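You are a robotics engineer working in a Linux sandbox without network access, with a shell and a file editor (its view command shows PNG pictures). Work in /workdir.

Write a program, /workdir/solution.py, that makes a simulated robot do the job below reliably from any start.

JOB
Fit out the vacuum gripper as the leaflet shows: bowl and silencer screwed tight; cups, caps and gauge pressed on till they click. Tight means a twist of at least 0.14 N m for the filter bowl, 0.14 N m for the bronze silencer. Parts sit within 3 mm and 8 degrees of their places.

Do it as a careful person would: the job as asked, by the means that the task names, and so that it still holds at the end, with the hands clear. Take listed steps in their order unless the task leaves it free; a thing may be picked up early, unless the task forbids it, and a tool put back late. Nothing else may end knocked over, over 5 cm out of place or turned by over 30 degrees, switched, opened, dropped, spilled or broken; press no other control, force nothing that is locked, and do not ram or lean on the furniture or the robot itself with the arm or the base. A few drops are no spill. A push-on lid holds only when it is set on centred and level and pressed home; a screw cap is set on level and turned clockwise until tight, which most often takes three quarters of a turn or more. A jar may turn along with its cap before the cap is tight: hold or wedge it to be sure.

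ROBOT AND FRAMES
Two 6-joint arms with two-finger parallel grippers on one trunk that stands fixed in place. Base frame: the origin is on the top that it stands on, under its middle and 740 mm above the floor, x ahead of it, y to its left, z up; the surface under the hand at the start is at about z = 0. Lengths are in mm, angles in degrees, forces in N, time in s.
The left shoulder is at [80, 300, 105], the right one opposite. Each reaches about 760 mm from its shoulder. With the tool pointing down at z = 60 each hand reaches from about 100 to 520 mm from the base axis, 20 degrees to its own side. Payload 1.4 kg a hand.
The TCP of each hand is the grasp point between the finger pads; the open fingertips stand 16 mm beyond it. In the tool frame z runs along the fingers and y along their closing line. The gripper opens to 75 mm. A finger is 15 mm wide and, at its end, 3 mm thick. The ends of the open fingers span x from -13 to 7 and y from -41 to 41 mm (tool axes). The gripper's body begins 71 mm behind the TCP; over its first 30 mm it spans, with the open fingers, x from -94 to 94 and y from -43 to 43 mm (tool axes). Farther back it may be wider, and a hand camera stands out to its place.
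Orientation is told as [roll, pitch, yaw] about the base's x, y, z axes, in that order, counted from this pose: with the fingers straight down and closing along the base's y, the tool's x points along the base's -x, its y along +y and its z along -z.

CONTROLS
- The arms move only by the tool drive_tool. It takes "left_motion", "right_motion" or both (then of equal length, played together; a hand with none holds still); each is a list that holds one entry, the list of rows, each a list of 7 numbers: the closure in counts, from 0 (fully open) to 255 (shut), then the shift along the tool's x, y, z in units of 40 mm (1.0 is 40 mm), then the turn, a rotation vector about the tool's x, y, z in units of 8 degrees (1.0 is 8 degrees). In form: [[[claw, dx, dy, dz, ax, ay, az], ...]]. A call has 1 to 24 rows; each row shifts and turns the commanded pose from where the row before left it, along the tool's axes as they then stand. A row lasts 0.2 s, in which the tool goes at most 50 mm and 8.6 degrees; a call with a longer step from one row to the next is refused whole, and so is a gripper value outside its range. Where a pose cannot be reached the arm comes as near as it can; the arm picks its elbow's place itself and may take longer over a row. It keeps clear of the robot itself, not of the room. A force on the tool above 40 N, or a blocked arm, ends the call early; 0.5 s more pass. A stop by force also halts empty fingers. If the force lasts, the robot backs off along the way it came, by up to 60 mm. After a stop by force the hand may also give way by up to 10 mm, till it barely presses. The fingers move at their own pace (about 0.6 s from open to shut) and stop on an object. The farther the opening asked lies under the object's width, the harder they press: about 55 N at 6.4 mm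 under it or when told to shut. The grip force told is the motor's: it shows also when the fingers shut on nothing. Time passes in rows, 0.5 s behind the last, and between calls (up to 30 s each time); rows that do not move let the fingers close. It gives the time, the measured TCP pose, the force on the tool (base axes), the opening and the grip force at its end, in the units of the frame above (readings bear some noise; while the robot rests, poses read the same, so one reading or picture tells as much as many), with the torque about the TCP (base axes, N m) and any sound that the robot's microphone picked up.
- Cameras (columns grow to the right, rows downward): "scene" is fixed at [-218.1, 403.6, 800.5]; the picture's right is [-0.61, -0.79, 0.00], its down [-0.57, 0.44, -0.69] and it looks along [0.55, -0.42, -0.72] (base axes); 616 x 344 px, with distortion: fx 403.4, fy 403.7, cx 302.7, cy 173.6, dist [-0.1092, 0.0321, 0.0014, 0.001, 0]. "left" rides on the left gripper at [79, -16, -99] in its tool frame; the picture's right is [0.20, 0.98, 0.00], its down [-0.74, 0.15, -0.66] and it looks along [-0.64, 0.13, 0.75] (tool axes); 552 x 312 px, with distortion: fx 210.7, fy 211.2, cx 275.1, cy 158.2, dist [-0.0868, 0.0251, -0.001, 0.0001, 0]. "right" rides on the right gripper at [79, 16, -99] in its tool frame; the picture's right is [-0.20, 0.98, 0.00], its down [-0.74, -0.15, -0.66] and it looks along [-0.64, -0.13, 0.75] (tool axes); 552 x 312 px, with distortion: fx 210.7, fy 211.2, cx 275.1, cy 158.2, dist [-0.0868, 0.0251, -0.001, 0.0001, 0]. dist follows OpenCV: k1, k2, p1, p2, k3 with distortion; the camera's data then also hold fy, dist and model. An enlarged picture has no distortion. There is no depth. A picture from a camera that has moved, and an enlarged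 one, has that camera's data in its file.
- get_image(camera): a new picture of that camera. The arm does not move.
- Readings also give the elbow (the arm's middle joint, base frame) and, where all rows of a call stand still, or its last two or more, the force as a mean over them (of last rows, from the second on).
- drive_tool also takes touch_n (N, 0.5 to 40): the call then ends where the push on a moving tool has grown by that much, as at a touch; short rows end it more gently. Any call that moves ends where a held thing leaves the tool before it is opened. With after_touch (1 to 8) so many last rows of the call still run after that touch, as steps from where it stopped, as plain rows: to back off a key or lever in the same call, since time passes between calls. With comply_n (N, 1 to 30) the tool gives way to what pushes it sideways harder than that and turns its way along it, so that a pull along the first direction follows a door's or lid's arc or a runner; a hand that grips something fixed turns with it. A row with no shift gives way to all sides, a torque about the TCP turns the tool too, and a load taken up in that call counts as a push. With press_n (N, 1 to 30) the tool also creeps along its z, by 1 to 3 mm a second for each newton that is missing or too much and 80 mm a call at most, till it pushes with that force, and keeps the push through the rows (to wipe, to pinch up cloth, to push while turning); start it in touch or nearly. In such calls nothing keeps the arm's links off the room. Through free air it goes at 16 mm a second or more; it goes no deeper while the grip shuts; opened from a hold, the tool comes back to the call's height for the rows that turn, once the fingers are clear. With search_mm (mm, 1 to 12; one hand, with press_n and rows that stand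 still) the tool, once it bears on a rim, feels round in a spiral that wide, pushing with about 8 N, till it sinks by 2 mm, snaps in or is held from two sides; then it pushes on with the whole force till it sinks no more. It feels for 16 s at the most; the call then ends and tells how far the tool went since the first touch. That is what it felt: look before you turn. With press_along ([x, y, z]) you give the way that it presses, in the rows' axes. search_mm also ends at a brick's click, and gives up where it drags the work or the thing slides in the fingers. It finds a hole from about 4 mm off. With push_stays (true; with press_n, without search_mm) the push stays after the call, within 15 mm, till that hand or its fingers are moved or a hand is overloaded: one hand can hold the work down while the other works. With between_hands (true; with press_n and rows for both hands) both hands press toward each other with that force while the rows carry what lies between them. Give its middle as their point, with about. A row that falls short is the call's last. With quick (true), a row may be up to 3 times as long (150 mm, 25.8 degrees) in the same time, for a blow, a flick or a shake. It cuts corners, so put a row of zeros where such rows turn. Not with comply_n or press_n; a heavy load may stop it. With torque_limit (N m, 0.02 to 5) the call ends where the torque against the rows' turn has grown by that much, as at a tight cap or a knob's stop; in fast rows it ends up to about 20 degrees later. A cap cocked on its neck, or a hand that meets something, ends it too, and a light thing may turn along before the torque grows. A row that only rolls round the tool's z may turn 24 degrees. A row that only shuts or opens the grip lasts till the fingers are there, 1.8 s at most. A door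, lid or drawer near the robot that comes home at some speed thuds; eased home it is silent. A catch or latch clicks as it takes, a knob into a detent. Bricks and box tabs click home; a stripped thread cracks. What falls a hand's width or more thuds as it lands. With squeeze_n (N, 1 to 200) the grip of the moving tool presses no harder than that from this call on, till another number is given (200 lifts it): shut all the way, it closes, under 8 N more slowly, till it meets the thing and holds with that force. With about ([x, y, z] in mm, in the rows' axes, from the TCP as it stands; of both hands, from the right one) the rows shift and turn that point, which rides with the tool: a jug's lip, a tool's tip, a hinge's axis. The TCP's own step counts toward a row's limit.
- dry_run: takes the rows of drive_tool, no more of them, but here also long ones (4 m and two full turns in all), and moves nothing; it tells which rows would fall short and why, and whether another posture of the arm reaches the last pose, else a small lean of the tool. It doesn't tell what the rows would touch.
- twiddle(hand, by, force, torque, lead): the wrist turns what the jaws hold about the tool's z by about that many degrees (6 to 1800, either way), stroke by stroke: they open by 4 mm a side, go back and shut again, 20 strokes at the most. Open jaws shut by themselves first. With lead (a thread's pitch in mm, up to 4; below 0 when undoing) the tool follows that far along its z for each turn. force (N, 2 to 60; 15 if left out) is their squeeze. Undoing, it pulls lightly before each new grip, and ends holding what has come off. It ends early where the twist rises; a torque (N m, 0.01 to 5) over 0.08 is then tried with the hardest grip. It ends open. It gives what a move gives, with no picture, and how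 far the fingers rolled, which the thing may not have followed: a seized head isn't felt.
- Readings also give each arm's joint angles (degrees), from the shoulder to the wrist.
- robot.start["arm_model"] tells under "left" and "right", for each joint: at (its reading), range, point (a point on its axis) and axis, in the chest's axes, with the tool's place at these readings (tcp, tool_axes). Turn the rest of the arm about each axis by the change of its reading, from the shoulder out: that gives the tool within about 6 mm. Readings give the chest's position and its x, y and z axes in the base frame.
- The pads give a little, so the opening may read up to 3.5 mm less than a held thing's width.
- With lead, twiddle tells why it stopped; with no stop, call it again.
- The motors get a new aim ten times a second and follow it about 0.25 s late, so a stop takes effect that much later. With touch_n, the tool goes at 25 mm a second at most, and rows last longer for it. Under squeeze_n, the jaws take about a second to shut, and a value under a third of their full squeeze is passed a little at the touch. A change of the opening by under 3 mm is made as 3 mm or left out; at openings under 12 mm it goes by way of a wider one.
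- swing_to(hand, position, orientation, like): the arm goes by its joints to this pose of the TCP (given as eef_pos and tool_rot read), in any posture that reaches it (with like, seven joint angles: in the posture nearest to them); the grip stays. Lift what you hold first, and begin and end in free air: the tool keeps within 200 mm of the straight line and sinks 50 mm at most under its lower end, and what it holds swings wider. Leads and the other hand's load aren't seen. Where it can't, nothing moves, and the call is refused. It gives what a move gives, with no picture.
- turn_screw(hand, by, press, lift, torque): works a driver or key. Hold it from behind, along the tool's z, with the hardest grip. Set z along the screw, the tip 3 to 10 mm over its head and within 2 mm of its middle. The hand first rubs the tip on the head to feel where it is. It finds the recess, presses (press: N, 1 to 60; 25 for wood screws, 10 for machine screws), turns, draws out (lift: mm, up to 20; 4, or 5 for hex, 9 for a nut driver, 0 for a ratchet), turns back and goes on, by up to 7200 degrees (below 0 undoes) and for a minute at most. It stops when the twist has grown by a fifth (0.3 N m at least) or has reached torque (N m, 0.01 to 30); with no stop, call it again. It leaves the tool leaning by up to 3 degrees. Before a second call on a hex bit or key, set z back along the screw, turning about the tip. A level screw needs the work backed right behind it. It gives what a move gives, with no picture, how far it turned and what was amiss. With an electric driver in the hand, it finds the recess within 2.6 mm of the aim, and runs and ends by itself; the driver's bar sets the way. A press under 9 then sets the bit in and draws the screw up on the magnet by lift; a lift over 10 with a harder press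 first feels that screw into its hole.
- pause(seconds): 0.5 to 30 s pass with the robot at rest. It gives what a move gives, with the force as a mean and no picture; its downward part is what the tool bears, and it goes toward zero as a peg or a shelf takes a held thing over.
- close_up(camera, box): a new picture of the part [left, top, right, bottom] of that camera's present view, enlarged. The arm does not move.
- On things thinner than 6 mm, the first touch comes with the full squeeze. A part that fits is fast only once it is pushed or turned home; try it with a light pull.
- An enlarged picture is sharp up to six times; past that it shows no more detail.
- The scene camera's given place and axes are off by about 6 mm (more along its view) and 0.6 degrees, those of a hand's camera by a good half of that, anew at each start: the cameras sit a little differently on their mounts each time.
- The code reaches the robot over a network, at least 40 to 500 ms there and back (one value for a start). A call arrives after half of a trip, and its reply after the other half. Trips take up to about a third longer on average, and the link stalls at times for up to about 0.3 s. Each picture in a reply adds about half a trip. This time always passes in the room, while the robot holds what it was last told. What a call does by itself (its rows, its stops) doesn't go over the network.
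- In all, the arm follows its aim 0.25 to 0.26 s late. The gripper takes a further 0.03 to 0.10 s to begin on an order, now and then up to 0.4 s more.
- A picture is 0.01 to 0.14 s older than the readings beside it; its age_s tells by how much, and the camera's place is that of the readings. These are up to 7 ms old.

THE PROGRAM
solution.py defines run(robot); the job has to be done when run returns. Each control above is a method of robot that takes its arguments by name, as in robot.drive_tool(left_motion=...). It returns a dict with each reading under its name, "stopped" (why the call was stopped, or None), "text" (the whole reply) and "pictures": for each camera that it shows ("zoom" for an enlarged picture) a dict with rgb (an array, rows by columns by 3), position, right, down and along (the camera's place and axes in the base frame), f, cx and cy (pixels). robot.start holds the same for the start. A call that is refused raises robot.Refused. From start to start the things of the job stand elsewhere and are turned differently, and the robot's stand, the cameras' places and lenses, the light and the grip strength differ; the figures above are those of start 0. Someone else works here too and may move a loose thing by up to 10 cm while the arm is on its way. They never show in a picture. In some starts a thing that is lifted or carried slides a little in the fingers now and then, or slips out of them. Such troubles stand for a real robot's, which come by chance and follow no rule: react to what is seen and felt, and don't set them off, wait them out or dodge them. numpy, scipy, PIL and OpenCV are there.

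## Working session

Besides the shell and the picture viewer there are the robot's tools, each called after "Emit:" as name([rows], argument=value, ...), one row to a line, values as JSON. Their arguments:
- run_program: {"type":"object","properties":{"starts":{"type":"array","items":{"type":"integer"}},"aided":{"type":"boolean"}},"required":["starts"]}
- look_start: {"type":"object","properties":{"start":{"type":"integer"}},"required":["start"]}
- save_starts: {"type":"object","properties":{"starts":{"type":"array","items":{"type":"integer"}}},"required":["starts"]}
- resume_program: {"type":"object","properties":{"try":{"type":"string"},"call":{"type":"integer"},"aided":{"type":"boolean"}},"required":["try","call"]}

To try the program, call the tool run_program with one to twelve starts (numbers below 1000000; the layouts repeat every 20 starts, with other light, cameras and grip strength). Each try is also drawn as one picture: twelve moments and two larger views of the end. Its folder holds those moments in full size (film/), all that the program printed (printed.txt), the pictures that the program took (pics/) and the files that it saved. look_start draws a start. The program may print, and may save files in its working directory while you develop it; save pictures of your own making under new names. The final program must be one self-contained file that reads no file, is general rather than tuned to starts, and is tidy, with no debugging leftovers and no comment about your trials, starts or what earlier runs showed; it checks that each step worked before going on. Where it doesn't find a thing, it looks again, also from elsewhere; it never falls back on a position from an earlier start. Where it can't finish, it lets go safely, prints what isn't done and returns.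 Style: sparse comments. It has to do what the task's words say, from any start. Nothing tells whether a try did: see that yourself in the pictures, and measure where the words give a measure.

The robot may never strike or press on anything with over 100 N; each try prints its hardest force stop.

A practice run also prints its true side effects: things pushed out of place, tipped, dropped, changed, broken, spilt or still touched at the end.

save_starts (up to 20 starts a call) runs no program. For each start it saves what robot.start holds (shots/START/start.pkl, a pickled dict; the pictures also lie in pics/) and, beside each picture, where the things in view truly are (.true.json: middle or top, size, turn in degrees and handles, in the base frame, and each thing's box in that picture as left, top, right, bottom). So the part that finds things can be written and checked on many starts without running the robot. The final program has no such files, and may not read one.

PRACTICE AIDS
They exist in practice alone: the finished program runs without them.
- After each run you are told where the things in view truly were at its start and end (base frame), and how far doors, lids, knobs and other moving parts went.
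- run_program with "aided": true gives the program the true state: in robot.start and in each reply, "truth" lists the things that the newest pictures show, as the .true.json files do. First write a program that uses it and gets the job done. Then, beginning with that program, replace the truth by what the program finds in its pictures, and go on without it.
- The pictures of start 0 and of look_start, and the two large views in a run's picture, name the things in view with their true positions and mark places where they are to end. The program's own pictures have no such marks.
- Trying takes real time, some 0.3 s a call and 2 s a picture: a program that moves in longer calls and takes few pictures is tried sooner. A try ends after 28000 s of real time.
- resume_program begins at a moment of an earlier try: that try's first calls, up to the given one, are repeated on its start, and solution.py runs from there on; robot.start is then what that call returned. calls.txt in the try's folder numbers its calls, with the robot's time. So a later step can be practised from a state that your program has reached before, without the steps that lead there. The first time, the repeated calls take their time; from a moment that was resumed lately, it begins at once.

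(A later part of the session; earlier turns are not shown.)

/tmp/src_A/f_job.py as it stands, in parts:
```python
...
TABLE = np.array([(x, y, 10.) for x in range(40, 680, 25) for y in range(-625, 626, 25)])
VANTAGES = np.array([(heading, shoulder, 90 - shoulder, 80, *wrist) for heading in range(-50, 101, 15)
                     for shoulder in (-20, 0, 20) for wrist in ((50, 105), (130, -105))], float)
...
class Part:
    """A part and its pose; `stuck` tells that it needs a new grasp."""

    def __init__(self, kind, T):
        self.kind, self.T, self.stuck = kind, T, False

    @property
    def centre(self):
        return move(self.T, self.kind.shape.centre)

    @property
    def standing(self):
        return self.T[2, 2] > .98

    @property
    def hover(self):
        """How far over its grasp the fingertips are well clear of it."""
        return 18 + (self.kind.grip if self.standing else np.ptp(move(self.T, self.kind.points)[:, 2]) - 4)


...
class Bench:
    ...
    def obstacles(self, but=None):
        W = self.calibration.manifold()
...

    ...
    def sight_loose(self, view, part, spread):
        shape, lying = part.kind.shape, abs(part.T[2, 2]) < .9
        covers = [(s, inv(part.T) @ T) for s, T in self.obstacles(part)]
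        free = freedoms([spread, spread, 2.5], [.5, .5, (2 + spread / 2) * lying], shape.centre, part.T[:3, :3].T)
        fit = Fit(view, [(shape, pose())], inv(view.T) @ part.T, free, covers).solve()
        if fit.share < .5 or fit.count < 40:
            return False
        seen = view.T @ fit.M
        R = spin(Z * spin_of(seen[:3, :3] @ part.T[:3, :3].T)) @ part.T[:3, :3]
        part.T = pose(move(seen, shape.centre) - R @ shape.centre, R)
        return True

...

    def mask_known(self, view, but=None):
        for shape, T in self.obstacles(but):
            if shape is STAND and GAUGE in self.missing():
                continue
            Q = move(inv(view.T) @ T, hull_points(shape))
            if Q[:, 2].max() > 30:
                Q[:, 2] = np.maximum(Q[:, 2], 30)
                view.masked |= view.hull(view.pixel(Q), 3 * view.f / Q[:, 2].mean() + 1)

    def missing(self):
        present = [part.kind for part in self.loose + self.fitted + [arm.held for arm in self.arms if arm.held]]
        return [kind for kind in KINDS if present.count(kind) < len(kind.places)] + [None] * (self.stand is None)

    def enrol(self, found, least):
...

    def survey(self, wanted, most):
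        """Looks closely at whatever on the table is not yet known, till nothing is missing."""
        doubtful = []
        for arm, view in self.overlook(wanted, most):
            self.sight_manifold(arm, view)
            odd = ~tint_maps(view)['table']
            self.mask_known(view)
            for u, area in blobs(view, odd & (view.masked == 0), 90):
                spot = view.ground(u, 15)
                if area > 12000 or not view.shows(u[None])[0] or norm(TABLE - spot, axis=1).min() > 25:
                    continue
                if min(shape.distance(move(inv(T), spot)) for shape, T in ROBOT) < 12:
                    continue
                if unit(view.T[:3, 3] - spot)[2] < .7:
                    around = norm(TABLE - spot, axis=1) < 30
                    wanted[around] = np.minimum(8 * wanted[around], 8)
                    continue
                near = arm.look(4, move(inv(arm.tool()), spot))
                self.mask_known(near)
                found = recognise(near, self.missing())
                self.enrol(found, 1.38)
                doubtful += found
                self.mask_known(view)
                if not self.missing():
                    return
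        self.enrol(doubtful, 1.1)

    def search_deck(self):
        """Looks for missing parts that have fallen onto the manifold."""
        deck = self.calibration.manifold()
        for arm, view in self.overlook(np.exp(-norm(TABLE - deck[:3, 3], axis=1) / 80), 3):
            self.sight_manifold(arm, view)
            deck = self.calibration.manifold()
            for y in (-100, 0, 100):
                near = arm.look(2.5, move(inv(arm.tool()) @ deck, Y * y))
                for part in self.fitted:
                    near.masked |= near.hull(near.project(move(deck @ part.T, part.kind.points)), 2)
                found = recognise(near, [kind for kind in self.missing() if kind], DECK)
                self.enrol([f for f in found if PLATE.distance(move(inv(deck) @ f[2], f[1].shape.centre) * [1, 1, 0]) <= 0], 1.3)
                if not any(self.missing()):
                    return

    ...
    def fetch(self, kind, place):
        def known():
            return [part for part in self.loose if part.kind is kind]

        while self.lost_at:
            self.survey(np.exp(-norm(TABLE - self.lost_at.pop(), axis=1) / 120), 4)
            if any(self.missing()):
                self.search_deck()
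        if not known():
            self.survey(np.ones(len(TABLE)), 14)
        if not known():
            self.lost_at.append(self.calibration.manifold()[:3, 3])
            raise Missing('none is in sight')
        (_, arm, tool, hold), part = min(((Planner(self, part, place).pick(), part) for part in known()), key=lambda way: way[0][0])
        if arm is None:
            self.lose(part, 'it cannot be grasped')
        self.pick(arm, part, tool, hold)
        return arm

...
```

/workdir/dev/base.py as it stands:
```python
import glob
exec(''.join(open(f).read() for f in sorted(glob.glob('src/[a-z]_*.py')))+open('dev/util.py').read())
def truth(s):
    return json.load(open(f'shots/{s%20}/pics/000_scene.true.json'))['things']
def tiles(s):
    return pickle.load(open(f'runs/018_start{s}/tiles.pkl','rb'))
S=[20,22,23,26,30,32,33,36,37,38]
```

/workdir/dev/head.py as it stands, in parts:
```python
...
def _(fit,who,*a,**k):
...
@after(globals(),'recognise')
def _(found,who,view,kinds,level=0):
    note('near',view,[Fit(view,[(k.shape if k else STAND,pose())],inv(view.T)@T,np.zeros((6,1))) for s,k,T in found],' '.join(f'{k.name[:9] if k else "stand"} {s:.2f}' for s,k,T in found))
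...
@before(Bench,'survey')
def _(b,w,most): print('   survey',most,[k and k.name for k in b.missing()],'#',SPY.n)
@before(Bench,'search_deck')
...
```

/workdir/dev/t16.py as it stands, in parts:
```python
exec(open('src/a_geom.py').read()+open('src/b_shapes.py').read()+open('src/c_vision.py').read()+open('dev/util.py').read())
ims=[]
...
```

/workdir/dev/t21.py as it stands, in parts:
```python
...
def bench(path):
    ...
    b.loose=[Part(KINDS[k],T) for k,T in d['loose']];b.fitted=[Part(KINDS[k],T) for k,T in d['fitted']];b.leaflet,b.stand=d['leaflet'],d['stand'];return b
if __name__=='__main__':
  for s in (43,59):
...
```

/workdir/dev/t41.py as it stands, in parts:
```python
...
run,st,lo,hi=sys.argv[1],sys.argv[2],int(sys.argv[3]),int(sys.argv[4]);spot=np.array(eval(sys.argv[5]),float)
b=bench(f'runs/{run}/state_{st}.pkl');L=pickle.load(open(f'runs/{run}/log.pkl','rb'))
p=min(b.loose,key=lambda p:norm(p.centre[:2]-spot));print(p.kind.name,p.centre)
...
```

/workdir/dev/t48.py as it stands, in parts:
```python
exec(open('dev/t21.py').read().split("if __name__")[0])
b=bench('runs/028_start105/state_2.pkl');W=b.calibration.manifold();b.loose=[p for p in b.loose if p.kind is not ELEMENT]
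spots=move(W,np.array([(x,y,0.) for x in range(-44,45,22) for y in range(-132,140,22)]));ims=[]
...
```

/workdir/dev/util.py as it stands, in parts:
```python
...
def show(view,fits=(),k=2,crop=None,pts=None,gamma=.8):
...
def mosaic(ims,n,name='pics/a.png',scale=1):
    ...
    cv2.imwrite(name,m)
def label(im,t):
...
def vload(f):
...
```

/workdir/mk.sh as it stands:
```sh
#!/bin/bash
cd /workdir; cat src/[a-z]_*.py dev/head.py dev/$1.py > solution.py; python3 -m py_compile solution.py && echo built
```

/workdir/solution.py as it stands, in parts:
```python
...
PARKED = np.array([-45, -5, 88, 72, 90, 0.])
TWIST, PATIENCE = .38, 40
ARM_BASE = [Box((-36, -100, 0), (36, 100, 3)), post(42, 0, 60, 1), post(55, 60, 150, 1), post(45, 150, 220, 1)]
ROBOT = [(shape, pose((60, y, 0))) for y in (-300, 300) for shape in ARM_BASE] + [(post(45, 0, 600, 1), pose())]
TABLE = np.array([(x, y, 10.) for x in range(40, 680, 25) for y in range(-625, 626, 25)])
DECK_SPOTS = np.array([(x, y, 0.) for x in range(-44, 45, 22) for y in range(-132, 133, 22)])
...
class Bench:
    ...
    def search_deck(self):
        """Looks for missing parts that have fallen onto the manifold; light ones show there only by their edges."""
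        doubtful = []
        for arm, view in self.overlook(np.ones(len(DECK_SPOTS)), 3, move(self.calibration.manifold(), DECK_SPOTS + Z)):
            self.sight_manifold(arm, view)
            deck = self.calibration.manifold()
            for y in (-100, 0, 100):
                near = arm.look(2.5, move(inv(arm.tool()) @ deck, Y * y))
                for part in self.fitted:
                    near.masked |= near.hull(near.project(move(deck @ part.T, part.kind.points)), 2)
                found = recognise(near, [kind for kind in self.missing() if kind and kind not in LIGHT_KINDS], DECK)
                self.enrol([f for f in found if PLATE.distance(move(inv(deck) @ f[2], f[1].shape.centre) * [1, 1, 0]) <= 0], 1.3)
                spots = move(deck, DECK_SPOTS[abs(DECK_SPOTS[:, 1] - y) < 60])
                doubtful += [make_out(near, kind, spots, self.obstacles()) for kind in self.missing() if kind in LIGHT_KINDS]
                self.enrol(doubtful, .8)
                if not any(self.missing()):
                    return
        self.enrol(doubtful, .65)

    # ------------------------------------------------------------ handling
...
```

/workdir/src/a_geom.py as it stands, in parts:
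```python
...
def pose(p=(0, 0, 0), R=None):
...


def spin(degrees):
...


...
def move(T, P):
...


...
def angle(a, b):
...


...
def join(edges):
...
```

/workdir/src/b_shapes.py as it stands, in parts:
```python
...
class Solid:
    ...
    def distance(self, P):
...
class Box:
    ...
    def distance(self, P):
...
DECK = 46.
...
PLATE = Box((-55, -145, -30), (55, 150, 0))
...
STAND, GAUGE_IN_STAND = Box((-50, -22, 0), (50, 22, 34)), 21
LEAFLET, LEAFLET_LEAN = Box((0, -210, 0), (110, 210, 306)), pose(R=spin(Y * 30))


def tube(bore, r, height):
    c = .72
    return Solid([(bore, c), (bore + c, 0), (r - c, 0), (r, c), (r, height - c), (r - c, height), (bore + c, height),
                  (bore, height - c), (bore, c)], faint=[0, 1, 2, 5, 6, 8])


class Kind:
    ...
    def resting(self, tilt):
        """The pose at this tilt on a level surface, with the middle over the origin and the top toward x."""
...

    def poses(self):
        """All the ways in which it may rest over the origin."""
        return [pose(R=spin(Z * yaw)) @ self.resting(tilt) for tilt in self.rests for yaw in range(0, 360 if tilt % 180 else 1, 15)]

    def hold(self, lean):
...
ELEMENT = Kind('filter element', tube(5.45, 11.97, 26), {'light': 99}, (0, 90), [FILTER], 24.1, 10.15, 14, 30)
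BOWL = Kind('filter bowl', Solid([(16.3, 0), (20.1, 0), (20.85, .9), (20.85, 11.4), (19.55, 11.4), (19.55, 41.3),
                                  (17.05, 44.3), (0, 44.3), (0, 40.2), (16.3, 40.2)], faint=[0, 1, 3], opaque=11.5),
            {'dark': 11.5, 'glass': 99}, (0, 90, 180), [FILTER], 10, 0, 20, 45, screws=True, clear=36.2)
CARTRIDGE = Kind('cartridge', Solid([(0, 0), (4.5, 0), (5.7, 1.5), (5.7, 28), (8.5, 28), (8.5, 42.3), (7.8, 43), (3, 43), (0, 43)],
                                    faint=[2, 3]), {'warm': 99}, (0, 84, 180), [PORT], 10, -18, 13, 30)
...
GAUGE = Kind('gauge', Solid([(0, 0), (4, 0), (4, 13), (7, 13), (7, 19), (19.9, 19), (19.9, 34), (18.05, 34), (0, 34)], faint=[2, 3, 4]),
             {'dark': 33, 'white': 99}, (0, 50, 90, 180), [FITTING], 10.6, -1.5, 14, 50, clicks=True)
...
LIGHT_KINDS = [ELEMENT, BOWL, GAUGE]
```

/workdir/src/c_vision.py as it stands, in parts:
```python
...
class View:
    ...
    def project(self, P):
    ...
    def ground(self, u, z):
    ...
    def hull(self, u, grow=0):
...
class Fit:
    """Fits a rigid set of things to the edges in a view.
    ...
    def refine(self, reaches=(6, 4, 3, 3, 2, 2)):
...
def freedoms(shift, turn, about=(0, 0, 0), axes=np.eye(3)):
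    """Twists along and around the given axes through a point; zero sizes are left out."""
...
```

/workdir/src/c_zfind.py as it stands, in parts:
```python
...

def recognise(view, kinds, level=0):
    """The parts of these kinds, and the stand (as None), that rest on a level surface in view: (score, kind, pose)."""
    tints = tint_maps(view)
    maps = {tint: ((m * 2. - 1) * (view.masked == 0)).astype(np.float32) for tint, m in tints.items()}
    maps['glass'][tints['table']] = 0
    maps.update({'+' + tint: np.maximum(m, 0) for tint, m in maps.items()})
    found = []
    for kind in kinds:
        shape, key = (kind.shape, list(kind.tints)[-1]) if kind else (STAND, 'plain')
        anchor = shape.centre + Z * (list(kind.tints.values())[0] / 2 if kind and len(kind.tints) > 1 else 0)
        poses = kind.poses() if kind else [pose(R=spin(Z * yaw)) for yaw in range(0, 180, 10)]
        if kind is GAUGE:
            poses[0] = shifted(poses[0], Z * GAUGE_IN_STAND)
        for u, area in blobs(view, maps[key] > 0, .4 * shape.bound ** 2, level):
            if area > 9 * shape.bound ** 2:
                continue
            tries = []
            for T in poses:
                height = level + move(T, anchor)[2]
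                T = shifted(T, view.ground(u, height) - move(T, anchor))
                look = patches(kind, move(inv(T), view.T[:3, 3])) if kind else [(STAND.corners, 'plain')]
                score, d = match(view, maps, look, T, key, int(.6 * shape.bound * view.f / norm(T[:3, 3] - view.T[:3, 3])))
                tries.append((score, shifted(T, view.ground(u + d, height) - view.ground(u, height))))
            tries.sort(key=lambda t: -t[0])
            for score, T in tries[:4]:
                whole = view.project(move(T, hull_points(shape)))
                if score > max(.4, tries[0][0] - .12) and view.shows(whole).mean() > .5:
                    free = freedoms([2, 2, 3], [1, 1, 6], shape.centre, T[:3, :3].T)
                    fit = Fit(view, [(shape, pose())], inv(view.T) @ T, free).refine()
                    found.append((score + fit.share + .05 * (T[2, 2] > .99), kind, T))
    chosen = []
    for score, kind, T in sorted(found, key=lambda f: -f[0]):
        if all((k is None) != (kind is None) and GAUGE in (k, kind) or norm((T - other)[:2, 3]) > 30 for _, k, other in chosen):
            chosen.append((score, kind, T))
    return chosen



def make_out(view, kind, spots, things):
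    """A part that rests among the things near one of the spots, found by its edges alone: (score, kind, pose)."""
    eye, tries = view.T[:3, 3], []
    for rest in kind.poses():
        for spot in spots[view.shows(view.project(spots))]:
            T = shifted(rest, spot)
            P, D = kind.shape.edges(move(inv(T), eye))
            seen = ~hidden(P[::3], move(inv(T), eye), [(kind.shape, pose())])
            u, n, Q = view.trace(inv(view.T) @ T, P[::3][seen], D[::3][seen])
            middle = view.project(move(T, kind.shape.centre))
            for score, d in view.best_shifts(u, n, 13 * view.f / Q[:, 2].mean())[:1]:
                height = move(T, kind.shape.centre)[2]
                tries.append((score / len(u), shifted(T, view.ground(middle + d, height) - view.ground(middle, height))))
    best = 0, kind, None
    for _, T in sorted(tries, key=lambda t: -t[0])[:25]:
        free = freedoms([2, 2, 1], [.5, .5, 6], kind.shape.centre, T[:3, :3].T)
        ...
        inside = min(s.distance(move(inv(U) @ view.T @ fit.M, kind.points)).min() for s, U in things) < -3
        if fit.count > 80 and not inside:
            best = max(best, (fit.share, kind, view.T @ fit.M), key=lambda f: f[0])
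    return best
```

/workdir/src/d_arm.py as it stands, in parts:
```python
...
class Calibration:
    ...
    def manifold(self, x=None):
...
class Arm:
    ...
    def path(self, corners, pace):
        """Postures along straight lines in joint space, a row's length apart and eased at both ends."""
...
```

View /workdir/pics/a.png

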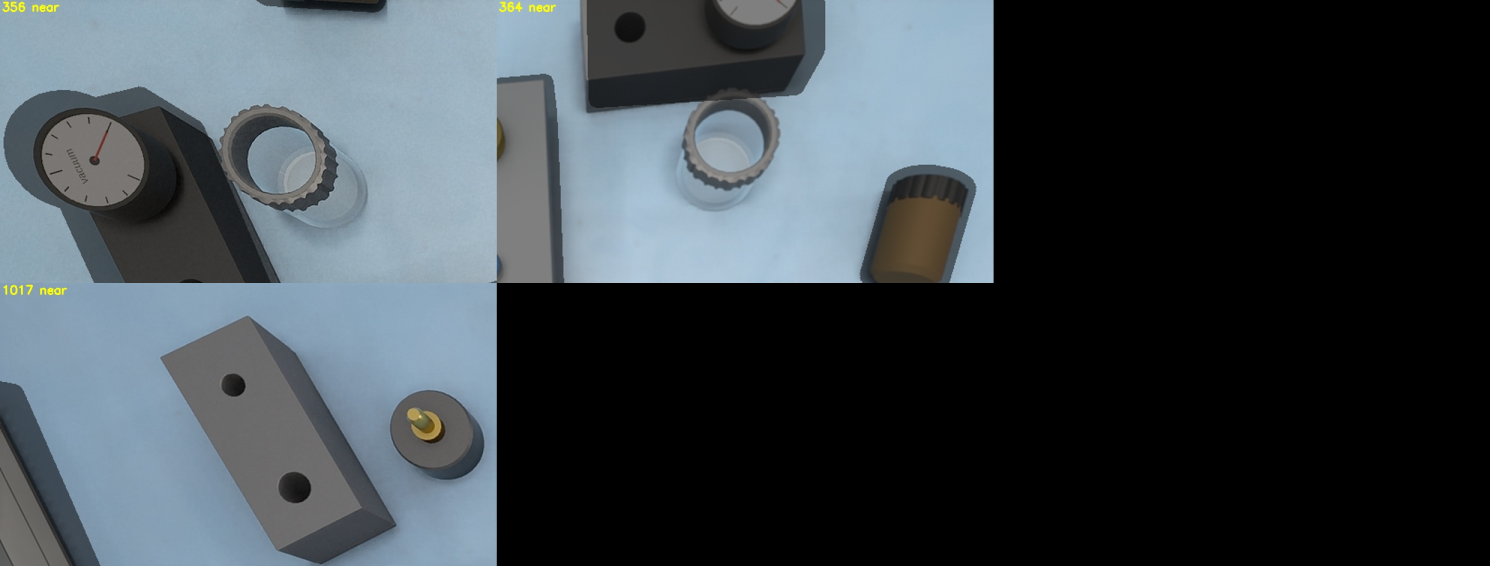

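```bash
cd /workdir && rm -rf /tmp/src_B && cp -r src /tmp/src_B && python3 - <<'E'
import re
def sub(f,a,b,n=1):
    s=open(f).read();assert s.count(a)>=1,(f,a);open(f,'w').write(s.replace(a,b) if n==0 else s.replace(a,b,n))
sub('src/b_shapes.py','''    def poses(self):
        """All the ways in which it may rest over the origin."""
        return [pose(R=spin(Z * yaw)) @ self.resting(tilt) for tilt in self.rests for yaw in range(0, 360 if tilt % 180 else 1, 15)]
''','''    def poses(self, leaning=False):
        """All the ways in which it may rest over the origin, freely or leaning on something."""
        tilts = LEANING_TILTS if leaning else self.rests
        return [pose(R=spin(Z * yaw)) @ self.resting(tilt) for tilt in tilts for yaw in range(0, 360 if tilt % 180 else 1, 15)]
''')
sub('src/b_shapes.py','''def tube(bore''','''LEANING_TILTS = (25, 45, 65, 110, 130, 152)


def tube(bore''')
s=open('src/b_shapes.py').read();s=s.replace('pose(R=spin(Y * 30))\n\n\nLEANING_TILTS','pose(R=spin(Y * 30))\nLEANING_TILTS');open('src/b_shapes.py','w').write(s)
sub('src/c_zfind.py','def recognise(view, kinds, level=0):','def recognise(view, kinds, level=0, leaning=False):')
sub('src/c_zfind.py','poses = kind.poses() if kind else','poses = kind.poses(leaning) if kind else')
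sub('src/c_zfind.py','        if kind is GAUGE:\n            poses[0]','        if kind is GAUGE and not leaning:\n            poses[0]')
sub('src/c_zfind.py','''                    free = freedoms([2, 2, 3], [1, 1, 6], shape.centre, T[:3, :3].T)
                    fit = Fit(view, [(shape, pose())], inv(view.T) @ T, free).refine()
                    found.append((score + fit.share + .05 * (T[2, 2] > .99), kind, T))
''','''                    tilt = 8 if leaning else 1
                    free = freedoms([2, 2, 3], [tilt, tilt, 6], shape.centre, T[:3, :3].T)
                    fit = Fit(view, [(shape, pose())], inv(view.T) @ T, free).refine()
                    if leaning:
                        found.append((score + fit.refine().share - .1, kind, view.T @ fit.M))
                    else:
                        found.append((score + fit.share + .05 * (T[2, 2] > .99), kind, T))
''')
sub('src/c_zfind.py','    return chosen\n\n\n\n','    return chosen\n\n\n')
sub('dev/head.py','def _(found,who,view,kinds,level=0):','def _(found,who,view,kinds,*a,**k):')
E
cat dev/util.py | head -50
cat > dev/t49.py <<'E'
exec(open('dev/t21.py').read().split("if __name__")[0])
ims=[]
def rep(tag,v,found):
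    for s,k,T in found:
        if k and T is not None: print('   ',tag,k.name,round(s,2),move(T,k.shape.centre),'tilt',round(angle(T[:3,2],Z)))
    found=[f for f in found if f[1] and f[2] is not None]
    ims.append(label(show(v,[Fit(v,[(k.shape,pose())],inv(v.T)@T,np.zeros((6,1))) for s,k,T in found],1),f'{tag} '+' '.join(f'{s:.2f}' for s,k,T in found)))
for run,ns,level in (('029_start105',[397],0),('029_start107',range(353,368),DECK)):
    for n in ns:
        p=f'runs/{run}/v{n:04d}_near.pkl'
        if not os.path.exists(p): continue
        v=vload(p)
        for lean in (False,True):
            t=time.time();f=recognise(v,[CARTRIDGE],level,lean);print(n,lean,round(time.time()-t,1))
            if f: rep(f'{n} {lean}',v,f)
mosaic(ims[:12],4,scale=.7)
E
python3 dev/t49.py
```

```text
import pickle, json, glob, os, time, sys
np.set_printoptions(suppress=True,linewidth=200,precision=2)
def show(view,fits=(),k=2,crop=None,pts=None,gamma=.8):
    im=(255*(view.rgb[:,:,::-1]/255)**gamma).astype(np.uint8)
    im=cv2.resize(im,None,fx=k,fy=k,interpolation=cv2.INTER_CUBIC)
    U=[]
    for f in fits:
        u,n,_=view.trace(f.M,*f.outline());U.append(u[view.shows(u)])
    if pts is not None: U.append(pts)
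    for j,u in enumerate(U):
        for x,y in u:
            if abs(x)<5000 and abs(y)<5000: cv2.circle(im,(int((x+.5)*k*8-4),int((y+.5)*k*8-4)),7,[(0,255,0),(255,0,255),(0,255,255)][j%3],-1,cv2.LINE_AA,3)
    if crop is not None:
        x,y,w,h=crop;im=cv2.getRectSubPix(im,(w,h),(float(x*k),float(y*k)))
    return im
def mosaic(ims,n,name='pics/a.png',scale=1):
    h=max(i.shape[0] for i in ims);w=max(i.shape[1] for i in ims)
    ims=[np.pad(i,((0,h-i.shape[0]),(0,w-i.shape[1]),(0,0))) for i in ims]
    ims+= [ims[0]*0]*(-len(ims)%n)
    m=np.vstack([np.hstack(ims[i:i+n]) for i in range(0,len(ims),n)])
    if scale!=1: m=cv2.resize(m,None,fx=scale,fy=scale,interpolation=cv2.INTER_AREA)
    cv2.imwrite(name,m)
def label(im,t):
    im=np.ascontiguousarray(im);cv2.putText(im,t,(3,14),0,.45,(0,0,0),3);cv2.putText(im,t,(3,14),0,.45,(255,255,255),1);return im
def load(run,call,cam='zoom'):
    b=f'{run}/pics/{call:03d}_{cam}';j=json.load(open(b+'.json'));j['rgb']=cv2.imread(b+'.png')[:,:,::-1];return View(j)
def zooms(run):
    return sorted(int(os.path.basename(f).split('_')[0]) for f in glob.glob(run+'/pics/*_zoom.png'))
def vload(f):
    d=pickle.load(open(f,'rb'));T=d['T'];v=View(dict(rgb=d['rgb'],f=d['f'],cx=d['middle'][0],cy=d['middle'][1],position=T[:3,3],right=T[:3,0],down=T[:3,1],along=T[:3,2]))
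    v.masked=np.unpackbits(d['masked'])[:v.masked.size].reshape(v.masked.shape);v.d=d;return v
def tintpic(v):
    m=tint_maps(v);im=np.zeros(v.rgb.shape,np.uint8);im[m['table']]=(120,60,0)
    im[m['plain']]=(110,110,110);im[m['dark']&~m['light']]=(0,0,0);im[m['dark']&m['light']]=(60,60,60);im[m['white']]=(255,255,255);im[m['white']&m['glass']]=(200,200,200)
    im[m['red']]=(0,0,255);im[m['green']]=(0,200,0);im[m['warm']]=(0,200,255);return im
397 False 0.5
397 True 2.5
    397 True cartridge 1.33 [ 407.31 -263.51   22.48] tilt 27
353 False 0.5
    353 False cartridge 1.05 [ 404.08 -116.71   53.77] tilt 84
    353 False cartridge 1.04 [ 403.49 -117.56   53.77] tilt 84
    353 False cartridge 0.82 [ 405.82 -319.8    53.77] tilt 84
353 True 2.1
    353 True cartridge 1.28 [ 404.15 -115.87   58.55] tilt 106
    353 True cartridge 0.97 [ 407.68 -301.46   58.52] tilt 62
    353 True cartridge 0.94 [ 390.36 -102.42   67.58] tilt 158
    353 True cartridge 0.85 [ 402.59 -294.16   64.17] tilt 130
354 False 0.3
    354 False cartridge 1.08 [ 397.91 -107.72   67.5 ] tilt 180
    354 False cartridge 0.9 [ 400.82 -118.66   53.77] tilt 84
354 True 1.0
    354 True cartridge 1.28 [ 404.54 -116.31   58.12] tilt 106
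    354 True cartridge 1.01 [ 390.25 -102.43   67.94] tilt 158
355 False 0.1
355 True 0.1
359 False 0.4
    359 False cartridge 1.23 [ 404.44 -115.66   53.77] tilt 84
    359 False cartridge 1.1 [ 403.17 -116.49   53.77] tilt 84
    359 False cartridge 1.0 [ 423.47 -316.36   53.77] tilt 84
359 True 2.0
    359 True cartridge 1.23 [ 401.18 -107.88   66.52] tilt 156
    359 True cartridge 0.84 [ 420.66 -305.97   67.09] tilt 130
    359 True cartridge 0.8 [ 418.49 -314.24   61.14] tilt 61
360 False 0.3
    360 False cartridge 1.21 [ 404.93 -115.53   53.77] tilt 84
    360 False cartridge 1.06 [ 403.51 -117.47   53.77] tilt 84
360 True 1.0
    360 True cartridge 1.27 [ 401.1  -108.47   66.2 ] tilt 156
361 False 0.3
    361 False cartridge 1.16 [ 403.83 -115.43   53.77] tilt 84
    361 False cartridge 1.07 [ 403.03 -116.94   53.77] tilt 84
361 True 1.1
    361 True cartridge 1.2 [ 401.22 -107.94   68.33] tilt 160
365 False 0.6
    365 False cartridge 1.21 [ 394.81 -103.62   67.5 ] tilt 0
    365 False cartridge 1.15 [ 401.53 -117.93   53.77] tilt 84
    365 False cartridge 0.9 [ 413.76 -314.8    53.77] tilt 84
365 True 3.0
    365 True cartridge 1.25 [ 401.82 -115.8    59.12] tilt 105
    365 True cartridge 0.88 [ 410.8  -294.71   58.16] tilt 65
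366 False 0.3
    366 False cartridge 1.2 [ 396.26 -107.68   67.5 ] tilt 180
    366 False cartridge 1.15 [ 401.54 -118.02   53.77] tilt 84
366 True 1.0
    366 True cartridge 1.25 [ 401.98 -116.08   58.79] tilt 105
    366 True cartridge 0.96 [389.83 -99.36  69.06] tilt 156
367 False 0.3
    367 False cartridge 1.24 [ 401.73 -118.24   53.77] tilt 84
367 True 1.2
    367 True cartridge 1.0 [ 393.43 -105.36   61.69] tilt 105
    367 True cartridge 0.98 [389.92 -99.92  68.06] tilt 60
```

View /workdir/pics/a.png

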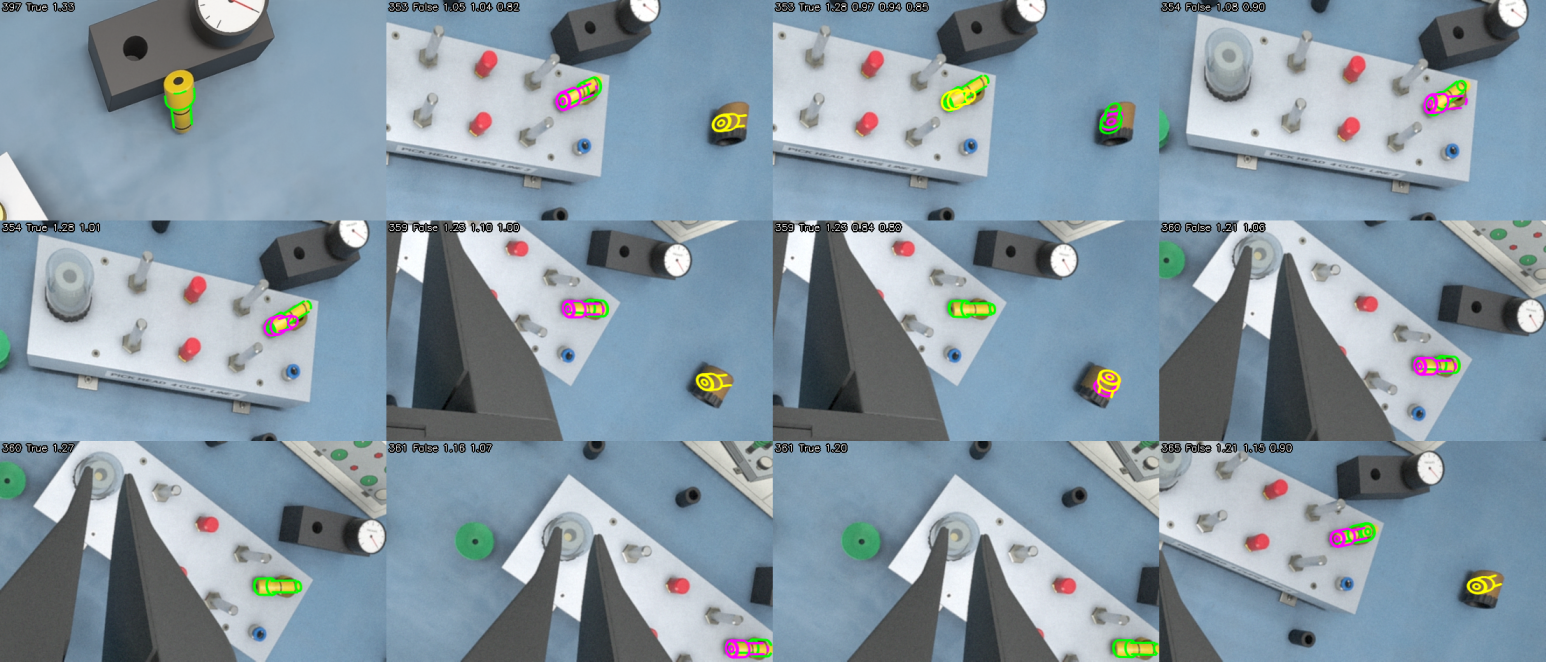

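```bash
cd /workdir && grep -h "make_out" runs/029_start101/log.txt | awk '{print $NF}' | sort -n | tail -12 | tr '\n' ' '; ls runs/029_start101/*_edge.jpg | wc -l; python3 - <<'E'
exec(open('dev/t21.py').read().split("if __name__")[0])
L=[float(l.split()[-1]) for l in open('runs/029_start101/log.txt') if 'make_out' in l]
F=sorted(glob.glob('runs/029_start101/n*_edge.jpg'));print(len(L),len(F))
o=np.argsort(L)[::-1][:8];print([F[i][-13:-9] for i in o])
mosaic([cv2.imread(F[i]) for i in o],4,scale=.45)
E
```

```text
0.69 0.69 0.71 0.71 0.72 0.77 0.77 0.81 0.83 0.85 0.87 0.89 164
164 164
['1109', '1333', '2254', '1604', '2016', '1809', '1702', '1386']
```

View /workdir/pics/a.png

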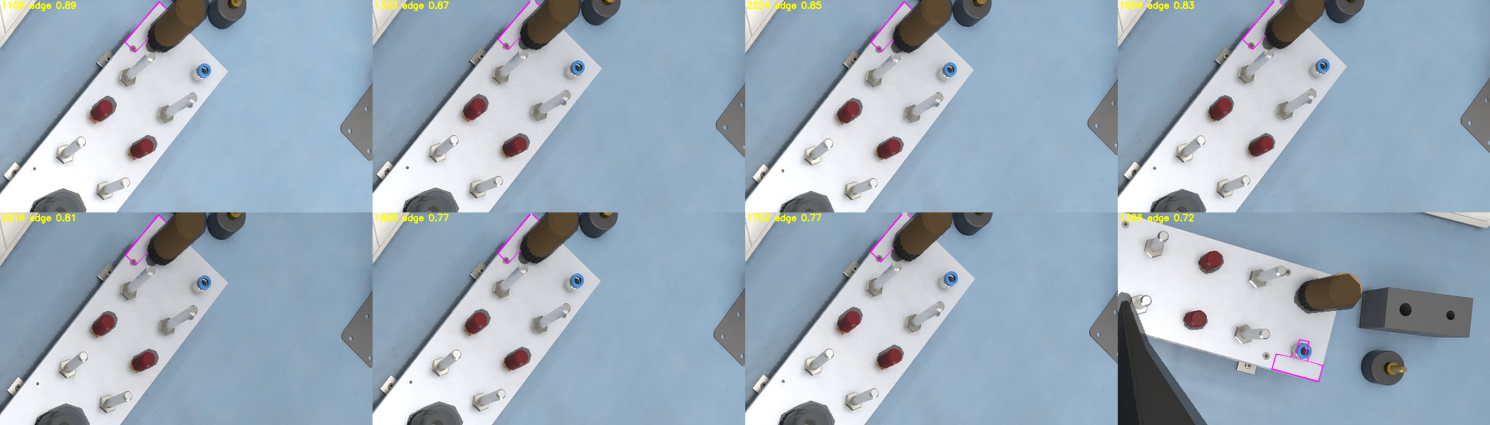

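```bash
cd /workdir && python3 - <<'E'
def sub(f,a,b):
    s=open(f).read();assert s.count(a)==1,(f,a,s.count(a));open(f,'w').write(s.replace(a,b))
J='src/f_job.py'
sub('src/c_zfind.py','best = max(best, (fit.share, kind, view.T @ fit.M), key=lambda f: f[0])','best = max(best, (2 * fit.share - .22, kind, view.T @ fit.M), key=lambda f: f[0])')
sub(J,'TWIST, PATIENCE = .38, 40\n','TWIST, PATIENCE = .38, 40\nSURE, LIKELY = 1.38, 1.1\n')
sub(J,'''    def survey(self, wanted, most):
''','''    def second_look(self, view, spots):
        """Missing parts as they may be after a fall: leaning on something, or showing no colour of their own."""
        kinds = [kind for kind in self.missing() if kind]
        if len(kinds) > 3:
            return []
        found = [make_out(view, kind, spots, self.obstacles()) for kind in kinds if kind in LIGHT_KINDS]
        return found + recognise(view, [kind for kind in kinds if kind not in LIGHT_KINDS], spots[0, 2], leaning=True)

    def survey(self, wanted, most, fallen=False):
''')
sub(J,'''                self.enrol(found, 1.38)
                doubtful += found
''','''                self.enrol(found, SURE)
                if fallen:
                    found += self.second_look(near, spot * [1, 1, 0] + NEARBY)
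                    self.enrol(found, SURE)
                doubtful += found
''')
sub(J,'self.enrol(doubtful, 1.1)','self.enrol(doubtful, LIKELY)')
sub(J,'VANTAGES = ','NEARBY = np.array([(x, y, 0.) for x in (-22, 0, 22) for y in (-22, 0, 22)])\nVANTAGES = ')
sub(J,'''                found = recognise(near, [kind for kind in self.missing() if kind and kind not in LIGHT_KINDS], DECK)
                self.enrol([f for f in found if PLATE.distance(move(inv(deck) @ f[2], f[1].shape.centre) * [1, 1, 0]) <= 0], 1.3)
                spots = move(deck, DECK_SPOTS[abs(DECK_SPOTS[:, 1] - y) < 60])
                doubtful += [make_out(near, kind, spots, self.obstacles()) for kind in self.missing() if kind in LIGHT_KINDS]
                self.enrol(doubtful, .8)
                if not any(self.missing()):
                    return
        self.enrol(doubtful, .65)
''','''                top = near.hull(near.project(move(deck, PLATE.corners[1::2])))
                near.masked |= cv2.morphologyEx(top, cv2.MORPH_GRADIENT, np.ones((7, 7)))
                found = recognise(near, [kind for kind in self.missing() if kind and kind not in LIGHT_KINDS], DECK)
                found += self.second_look(near, move(deck, DECK_SPOTS[abs(DECK_SPOTS[:, 1] - y) < 60]))
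                doubtful += [(score, kind, T) for score, kind, T in found
                             if score and PLATE.distance(move(inv(deck) @ T, kind.shape.centre) * [1, 1, 0]) <= 0]
                self.enrol(doubtful, SURE)
                if not any(self.missing()):
                    return
        self.enrol(doubtful, LIKELY)
''')
sub(J,"norm(TABLE - self.lost_at.pop(), axis=1) / 120), 4)","norm(TABLE - self.lost_at.pop(), axis=1) / 120), 4, fallen=True)")
sub(J,"            self.survey(np.ones(len(TABLE)), 14)\n        parts","            self.survey(np.ones(len(TABLE)), 14, fallen=True)\n        parts")
sub(J,'''    @property
    def hover(self):''','''    @property
    def leaning(self):
        return min(abs(angle(self.T[:3, 2], Z) - tilt) for tilt in self.kind.rests) > 2

    @property
    def hover(self):''')
sub(J,'''        free = freedoms([spread, spread, 2.5], [.5, .5, (2 + spread / 2) * lying], shape.centre, part.T[:3, :3].T)
''','''        turns = 2 + spread if part.leaning else [.5, .5, (2 + spread / 2) * lying]
        free = freedoms([spread, spread, 2.5], turns, shape.centre, part.T[:3, :3].T)
''')
sub(J,'''        part.T = pose(move(seen, shape.centre) - R @ shape.centre, R)
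        return True''','''        part.T = seen if part.leaning else pose(move(seen, shape.centre) - R @ shape.centre, R)
        return True''')
sub(J,'''    def mask_known(self, view, but=None):
        for shape, T in self.obstacles(but):''','''    def mask_known(self, view):
        for shape, T in self.obstacles():''')
sub('dev/head.py',"def _(b,w,most): print('   survey'","def _(b,w,most,**k): print('   survey'")
E
grep -n "part.T\b.*=\|Part(" src/f_job.py
```

```text
140:        part.T = seen if part.leaning else pose(move(seen, shape.centre) - R @ shape.centre, R)
255:                part = Part(kind, T)
351:        kind, part.T, arm.opening = part.kind, tool @ hold, opening
395:        part.T = shifted(rest, move(arm.tool() @ arm.hold, part.kind.shape.centre) * [1, 1, 0])
538:            self.lose(Part(kind, site), 'it is not on its place')
540:            self.loose.append(Part(kind, self.calibration.manifold() @ pose((*place, height))))
542:        part.T = pose((*place, kind.seat))
```

```bash
cd /workdir && cat > dev/t50.py <<'E'
exec(open('dev/t21.py').read().split("if __name__")[0])
ims=[]
def rep(tag,v,found):
    found=[f for f in found if f[1] and f[2] is not None]
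    for s,k,T in found: print('   ',tag,k.name,round(s,2),move(T,k.shape.centre),'tilt',round(angle(T[:3,2],Z)))
    ims.append(label(show(v,[Fit(v,[(k.shape,pose())],inv(v.T)@T,np.zeros((6,1))) for s,k,T in found],1),f'{tag} '+' '.join(f'{s:.2f}' for s,k,T in found)))
def B(run,st,kind):
    b=bench(f'runs/{run}/state_{st}.pkl');b.loose=[p for p in b.loose if p.kind is not kind]
    if kind is GAUGE: b.stand=None
    return b
for run,st,kind,ns in (('029_start110',3,BOWL,[356,364]),('029_start101',6,GAUGE,[1017])):
    b=B(run,st,kind)
    for n in ns:
        v=vload(f'runs/{run}/v{n:04d}_near.pkl');spot=v.ground(v.size/2,15);t=time.time()
        if n==1017: spot=v.ground(np.array([480.,170]),15)
        rep(str(n),v,b.second_look(v,spot*[1,1,0]+NEARBY));print(round(time.time()-t,1))
for run,st,kind,ns in (('029_start101',6,GAUGE,[1109,1333,1386,2254]),('028_start105',2,ELEMENT,[207,208,215,219,220])):
    b=B(run,st,kind);deck=b.calibration.manifold()
    for n in ns:
        near=vload(f'runs/{run}/v{n:04d}_near.pkl')
        top = near.hull(near.project(move(deck, PLATE.corners[1::2])))
        near.masked |= cv2.morphologyEx(top, cv2.MORPH_GRADIENT, np.ones((7, 7)));t=time.time()
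        rep(str(n),near,b.second_look(near,move(deck,DECK_SPOTS)));print(round(time.time()-t,1))
mosaic(ims[:12],4,scale=.7)
E
python3 dev/t50.py
```

```text
    356 filter bowl 1.49 [ 350.43 -171.33   21.42] tilt 179
3.1
    364 filter bowl 1.3 [ 352.83 -171.61   22.05] tilt 180
2.7
    1017 gauge 1.41 [ 321.27 -189.79   18.73] tilt 179
3.0
    1109 gauge 1.21 [378.44  75.84  65.59] tilt 91
10.6
    1333 gauge 1.17 [377.64  77.88  65.67] tilt 91
12.2
    1386 gauge 0.49 [289.18 -13.52  65.83] tilt 90
10.0
    2254 gauge 1.17 [378.62  75.2   65.83] tilt 91
8.0
    207 filter element 0.64 [ 404.37 -127.85   58.88] tilt 0
3.5
    208 filter element 1.59 [355.19  68.86  59.61] tilt 0
4.9
    215 filter element 1.45 [355.95  68.81  58.47] tilt 0
3.2
    219 filter element 1.6 [356.21  64.33  59.2 ] tilt 0
4.7
    220 filter element 1.59 [356.18  64.49  59.14] tilt 0
4.3
```

View /workdir/pics/a.png

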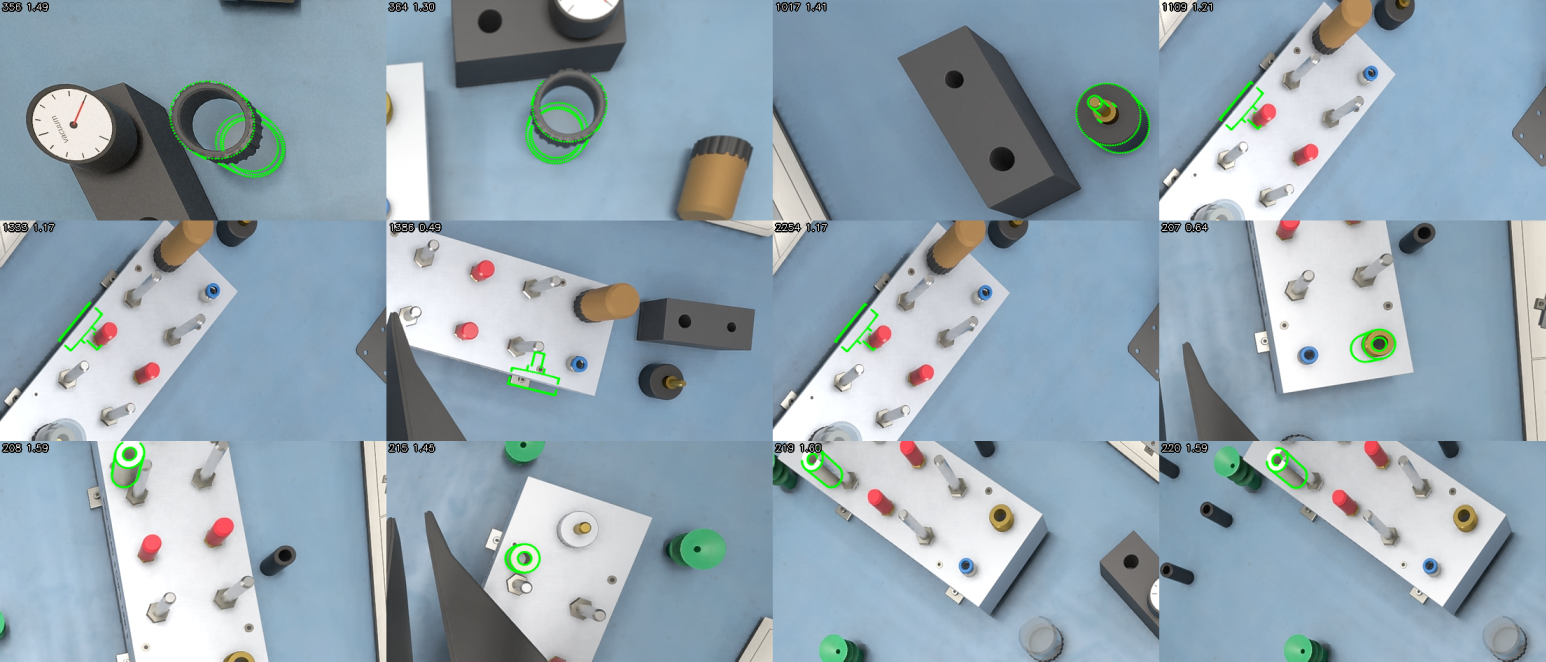

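```bash
cd /workdir && python3 - <<'E'
def sub(f,a,b):
    s=open(f).read();assert s.count(a)==1,(f,a,s.count(a));open(f,'w').write(s.replace(a,b))
J='src/f_job.py'
sub(J,'''                for part in self.fitted:
                    near.masked |= near.hull(near.project(move(deck @ part.T, part.kind.points)), 2)
                top = near.hull(near.project(move(deck, PLATE.corners[1::2])))
                near.masked |= cv2.morphologyEx(top, cv2.MORPH_GRADIENT, np.ones((7, 7)))
''','''                self.mask_around_deck(near)
''')
sub(J,'''    def missing(self):''','''    def mask_around_deck(self, view):
        """Masks the fitted parts, and the manifold's rim and sides."""
        deck = self.calibration.manifold()
        for part in self.fitted:
            view.masked |= view.hull(view.project(move(deck @ part.T, part.kind.points)), 2)
        top = move(deck, PLATE.corners[1::2])
        body = view.hull(view.project(np.vstack([top, top - Z * DECK])), 4)
        view.masked |= body > cv2.erode(view.hull(view.project(top)), np.ones((7, 7)))

    def missing(self):''')
s=open('dev/t50.py').read()
s=s.replace('''        top = near.hull(near.project(move(deck, PLATE.corners[1::2])))
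        near.masked |= cv2.morphologyEx(top, cv2.MORPH_GRADIENT, np.ones((7, 7)));t''','''        b.mask_around_deck(near);t''')
open('dev/t50.py','w').write(s)
E
python3 dev/t50.py
```

```text
    356 filter bowl 1.49 [ 350.43 -171.33   21.42] tilt 179
2.5
    364 filter bowl 1.3 [ 352.83 -171.61   22.05] tilt 180
2.6
    1017 gauge 1.41 [ 321.27 -189.79   18.73] tilt 179
3.1
    1109 gauge 0.99 [375.26 -11.76  66.02] tilt 90
10.8
    1333 gauge 1.15 [374.27 -12.84  66.14] tilt 90
11.4
    1386 gauge 0.52 [289.19 -13.23  65.97] tilt 90
9.3
    2254 gauge 1.06 [378.6   75.29  66.02] tilt 91
9.7
    207 filter element 0.64 [ 404.37 -127.85   58.88] tilt 0
3.3
    208 filter element 1.59 [355.19  68.86  59.61] tilt 0
4.2
    215 filter element 1.45 [355.95  68.81  58.47] tilt 0
3.2
    219 filter element 1.6 [356.21  64.33  59.2 ] tilt 0
4.7
    220 filter element 1.59 [356.18  64.49  59.14] tilt 0
4.3
```

```bash
cd /workdir && sed -i 's/if fit.count > 80 and not inside:/if fit.count > max(80, len(fit.outline()[0]) \/ 2) and not inside:/' src/c_zfind.py && python3 dev/t50.py
```

```text
    356 filter bowl 1.49 [ 350.43 -171.33   21.42] tilt 179
2.9
    364 filter bowl 1.3 [ 352.83 -171.61   22.05] tilt 180
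3.1
    1017 gauge 1.41 [ 321.27 -189.79   18.73] tilt 179
3.8
    1109 gauge 0.99 [375.26 -11.76  66.02] tilt 90
11.3
    1333 gauge 1.15 [374.27 -12.84  66.14] tilt 90
12.4
11.3
    2254 gauge 0.96 [374.7 -12.9  66.2] tilt 90
10.5
4.2
    208 filter element 1.59 [355.19  68.86  59.61] tilt 0
4.4
    215 filter element 1.45 [355.95  68.81  58.47] tilt 0
3.0
    219 filter element 1.6 [356.21  64.33  59.2 ] tilt 0
5.2
    220 filter element 1.59 [356.18  64.49  59.14] tilt 0
6.2
```

```bash
cd /workdir && python3 - <<'E'
J='src/f_job.py';s=open(J).read()
a='''                if not any(self.missing()):
                    return
        self.enrol(doubtful, LIKELY)'''
assert s.count(a)==1
open(J,'w').write(s.replace(a,a.replace('LIKELY','LIKELY + .1')))
E
./mk.sh x12 && cat dev/sum.py
```

```text
built
import re,glob,sys,collections
for run in sorted(glob.glob(f'runs/{sys.argv[1]}*')):
    L=open(run+'/log.txt').read().splitlines();out=[];prev=0
    for i,l in enumerate(L):
        if re.match(r'[a-z ]+: ',l): out.append(l+' '+L[i+1].split('#')[-1].strip() if i+1<len(L) else l)
        elif 'drive_tool' in l and 'snap' not in l and 'against' not in l and 'torque' not in l: out.append(l.strip()[:110])
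    steps=[int(m[1]) for l in L if (m:=re.match(r'saved \d+ at call (\d+)',l))]
    print(run[5:],steps[:1]+[b-a for a,b in zip(steps,steps[1:])],'blocked',sum('enter False' in l for l in L),'eased',[l.split()[1][0] for l in L if 'eased' in l])
    c=collections.OrderedDict()
    for o in out:
        k=re.sub(r' ?\[?\d+\]?','',o);c.setdefault(k,[]).append(re.findall(r'\d+',o)[-1 if o[0]!='[' else 0] if re.findall(r'\d+',o) else '')
    for k,v in c.items(): print('     ',k,len(v),v[:8])
```

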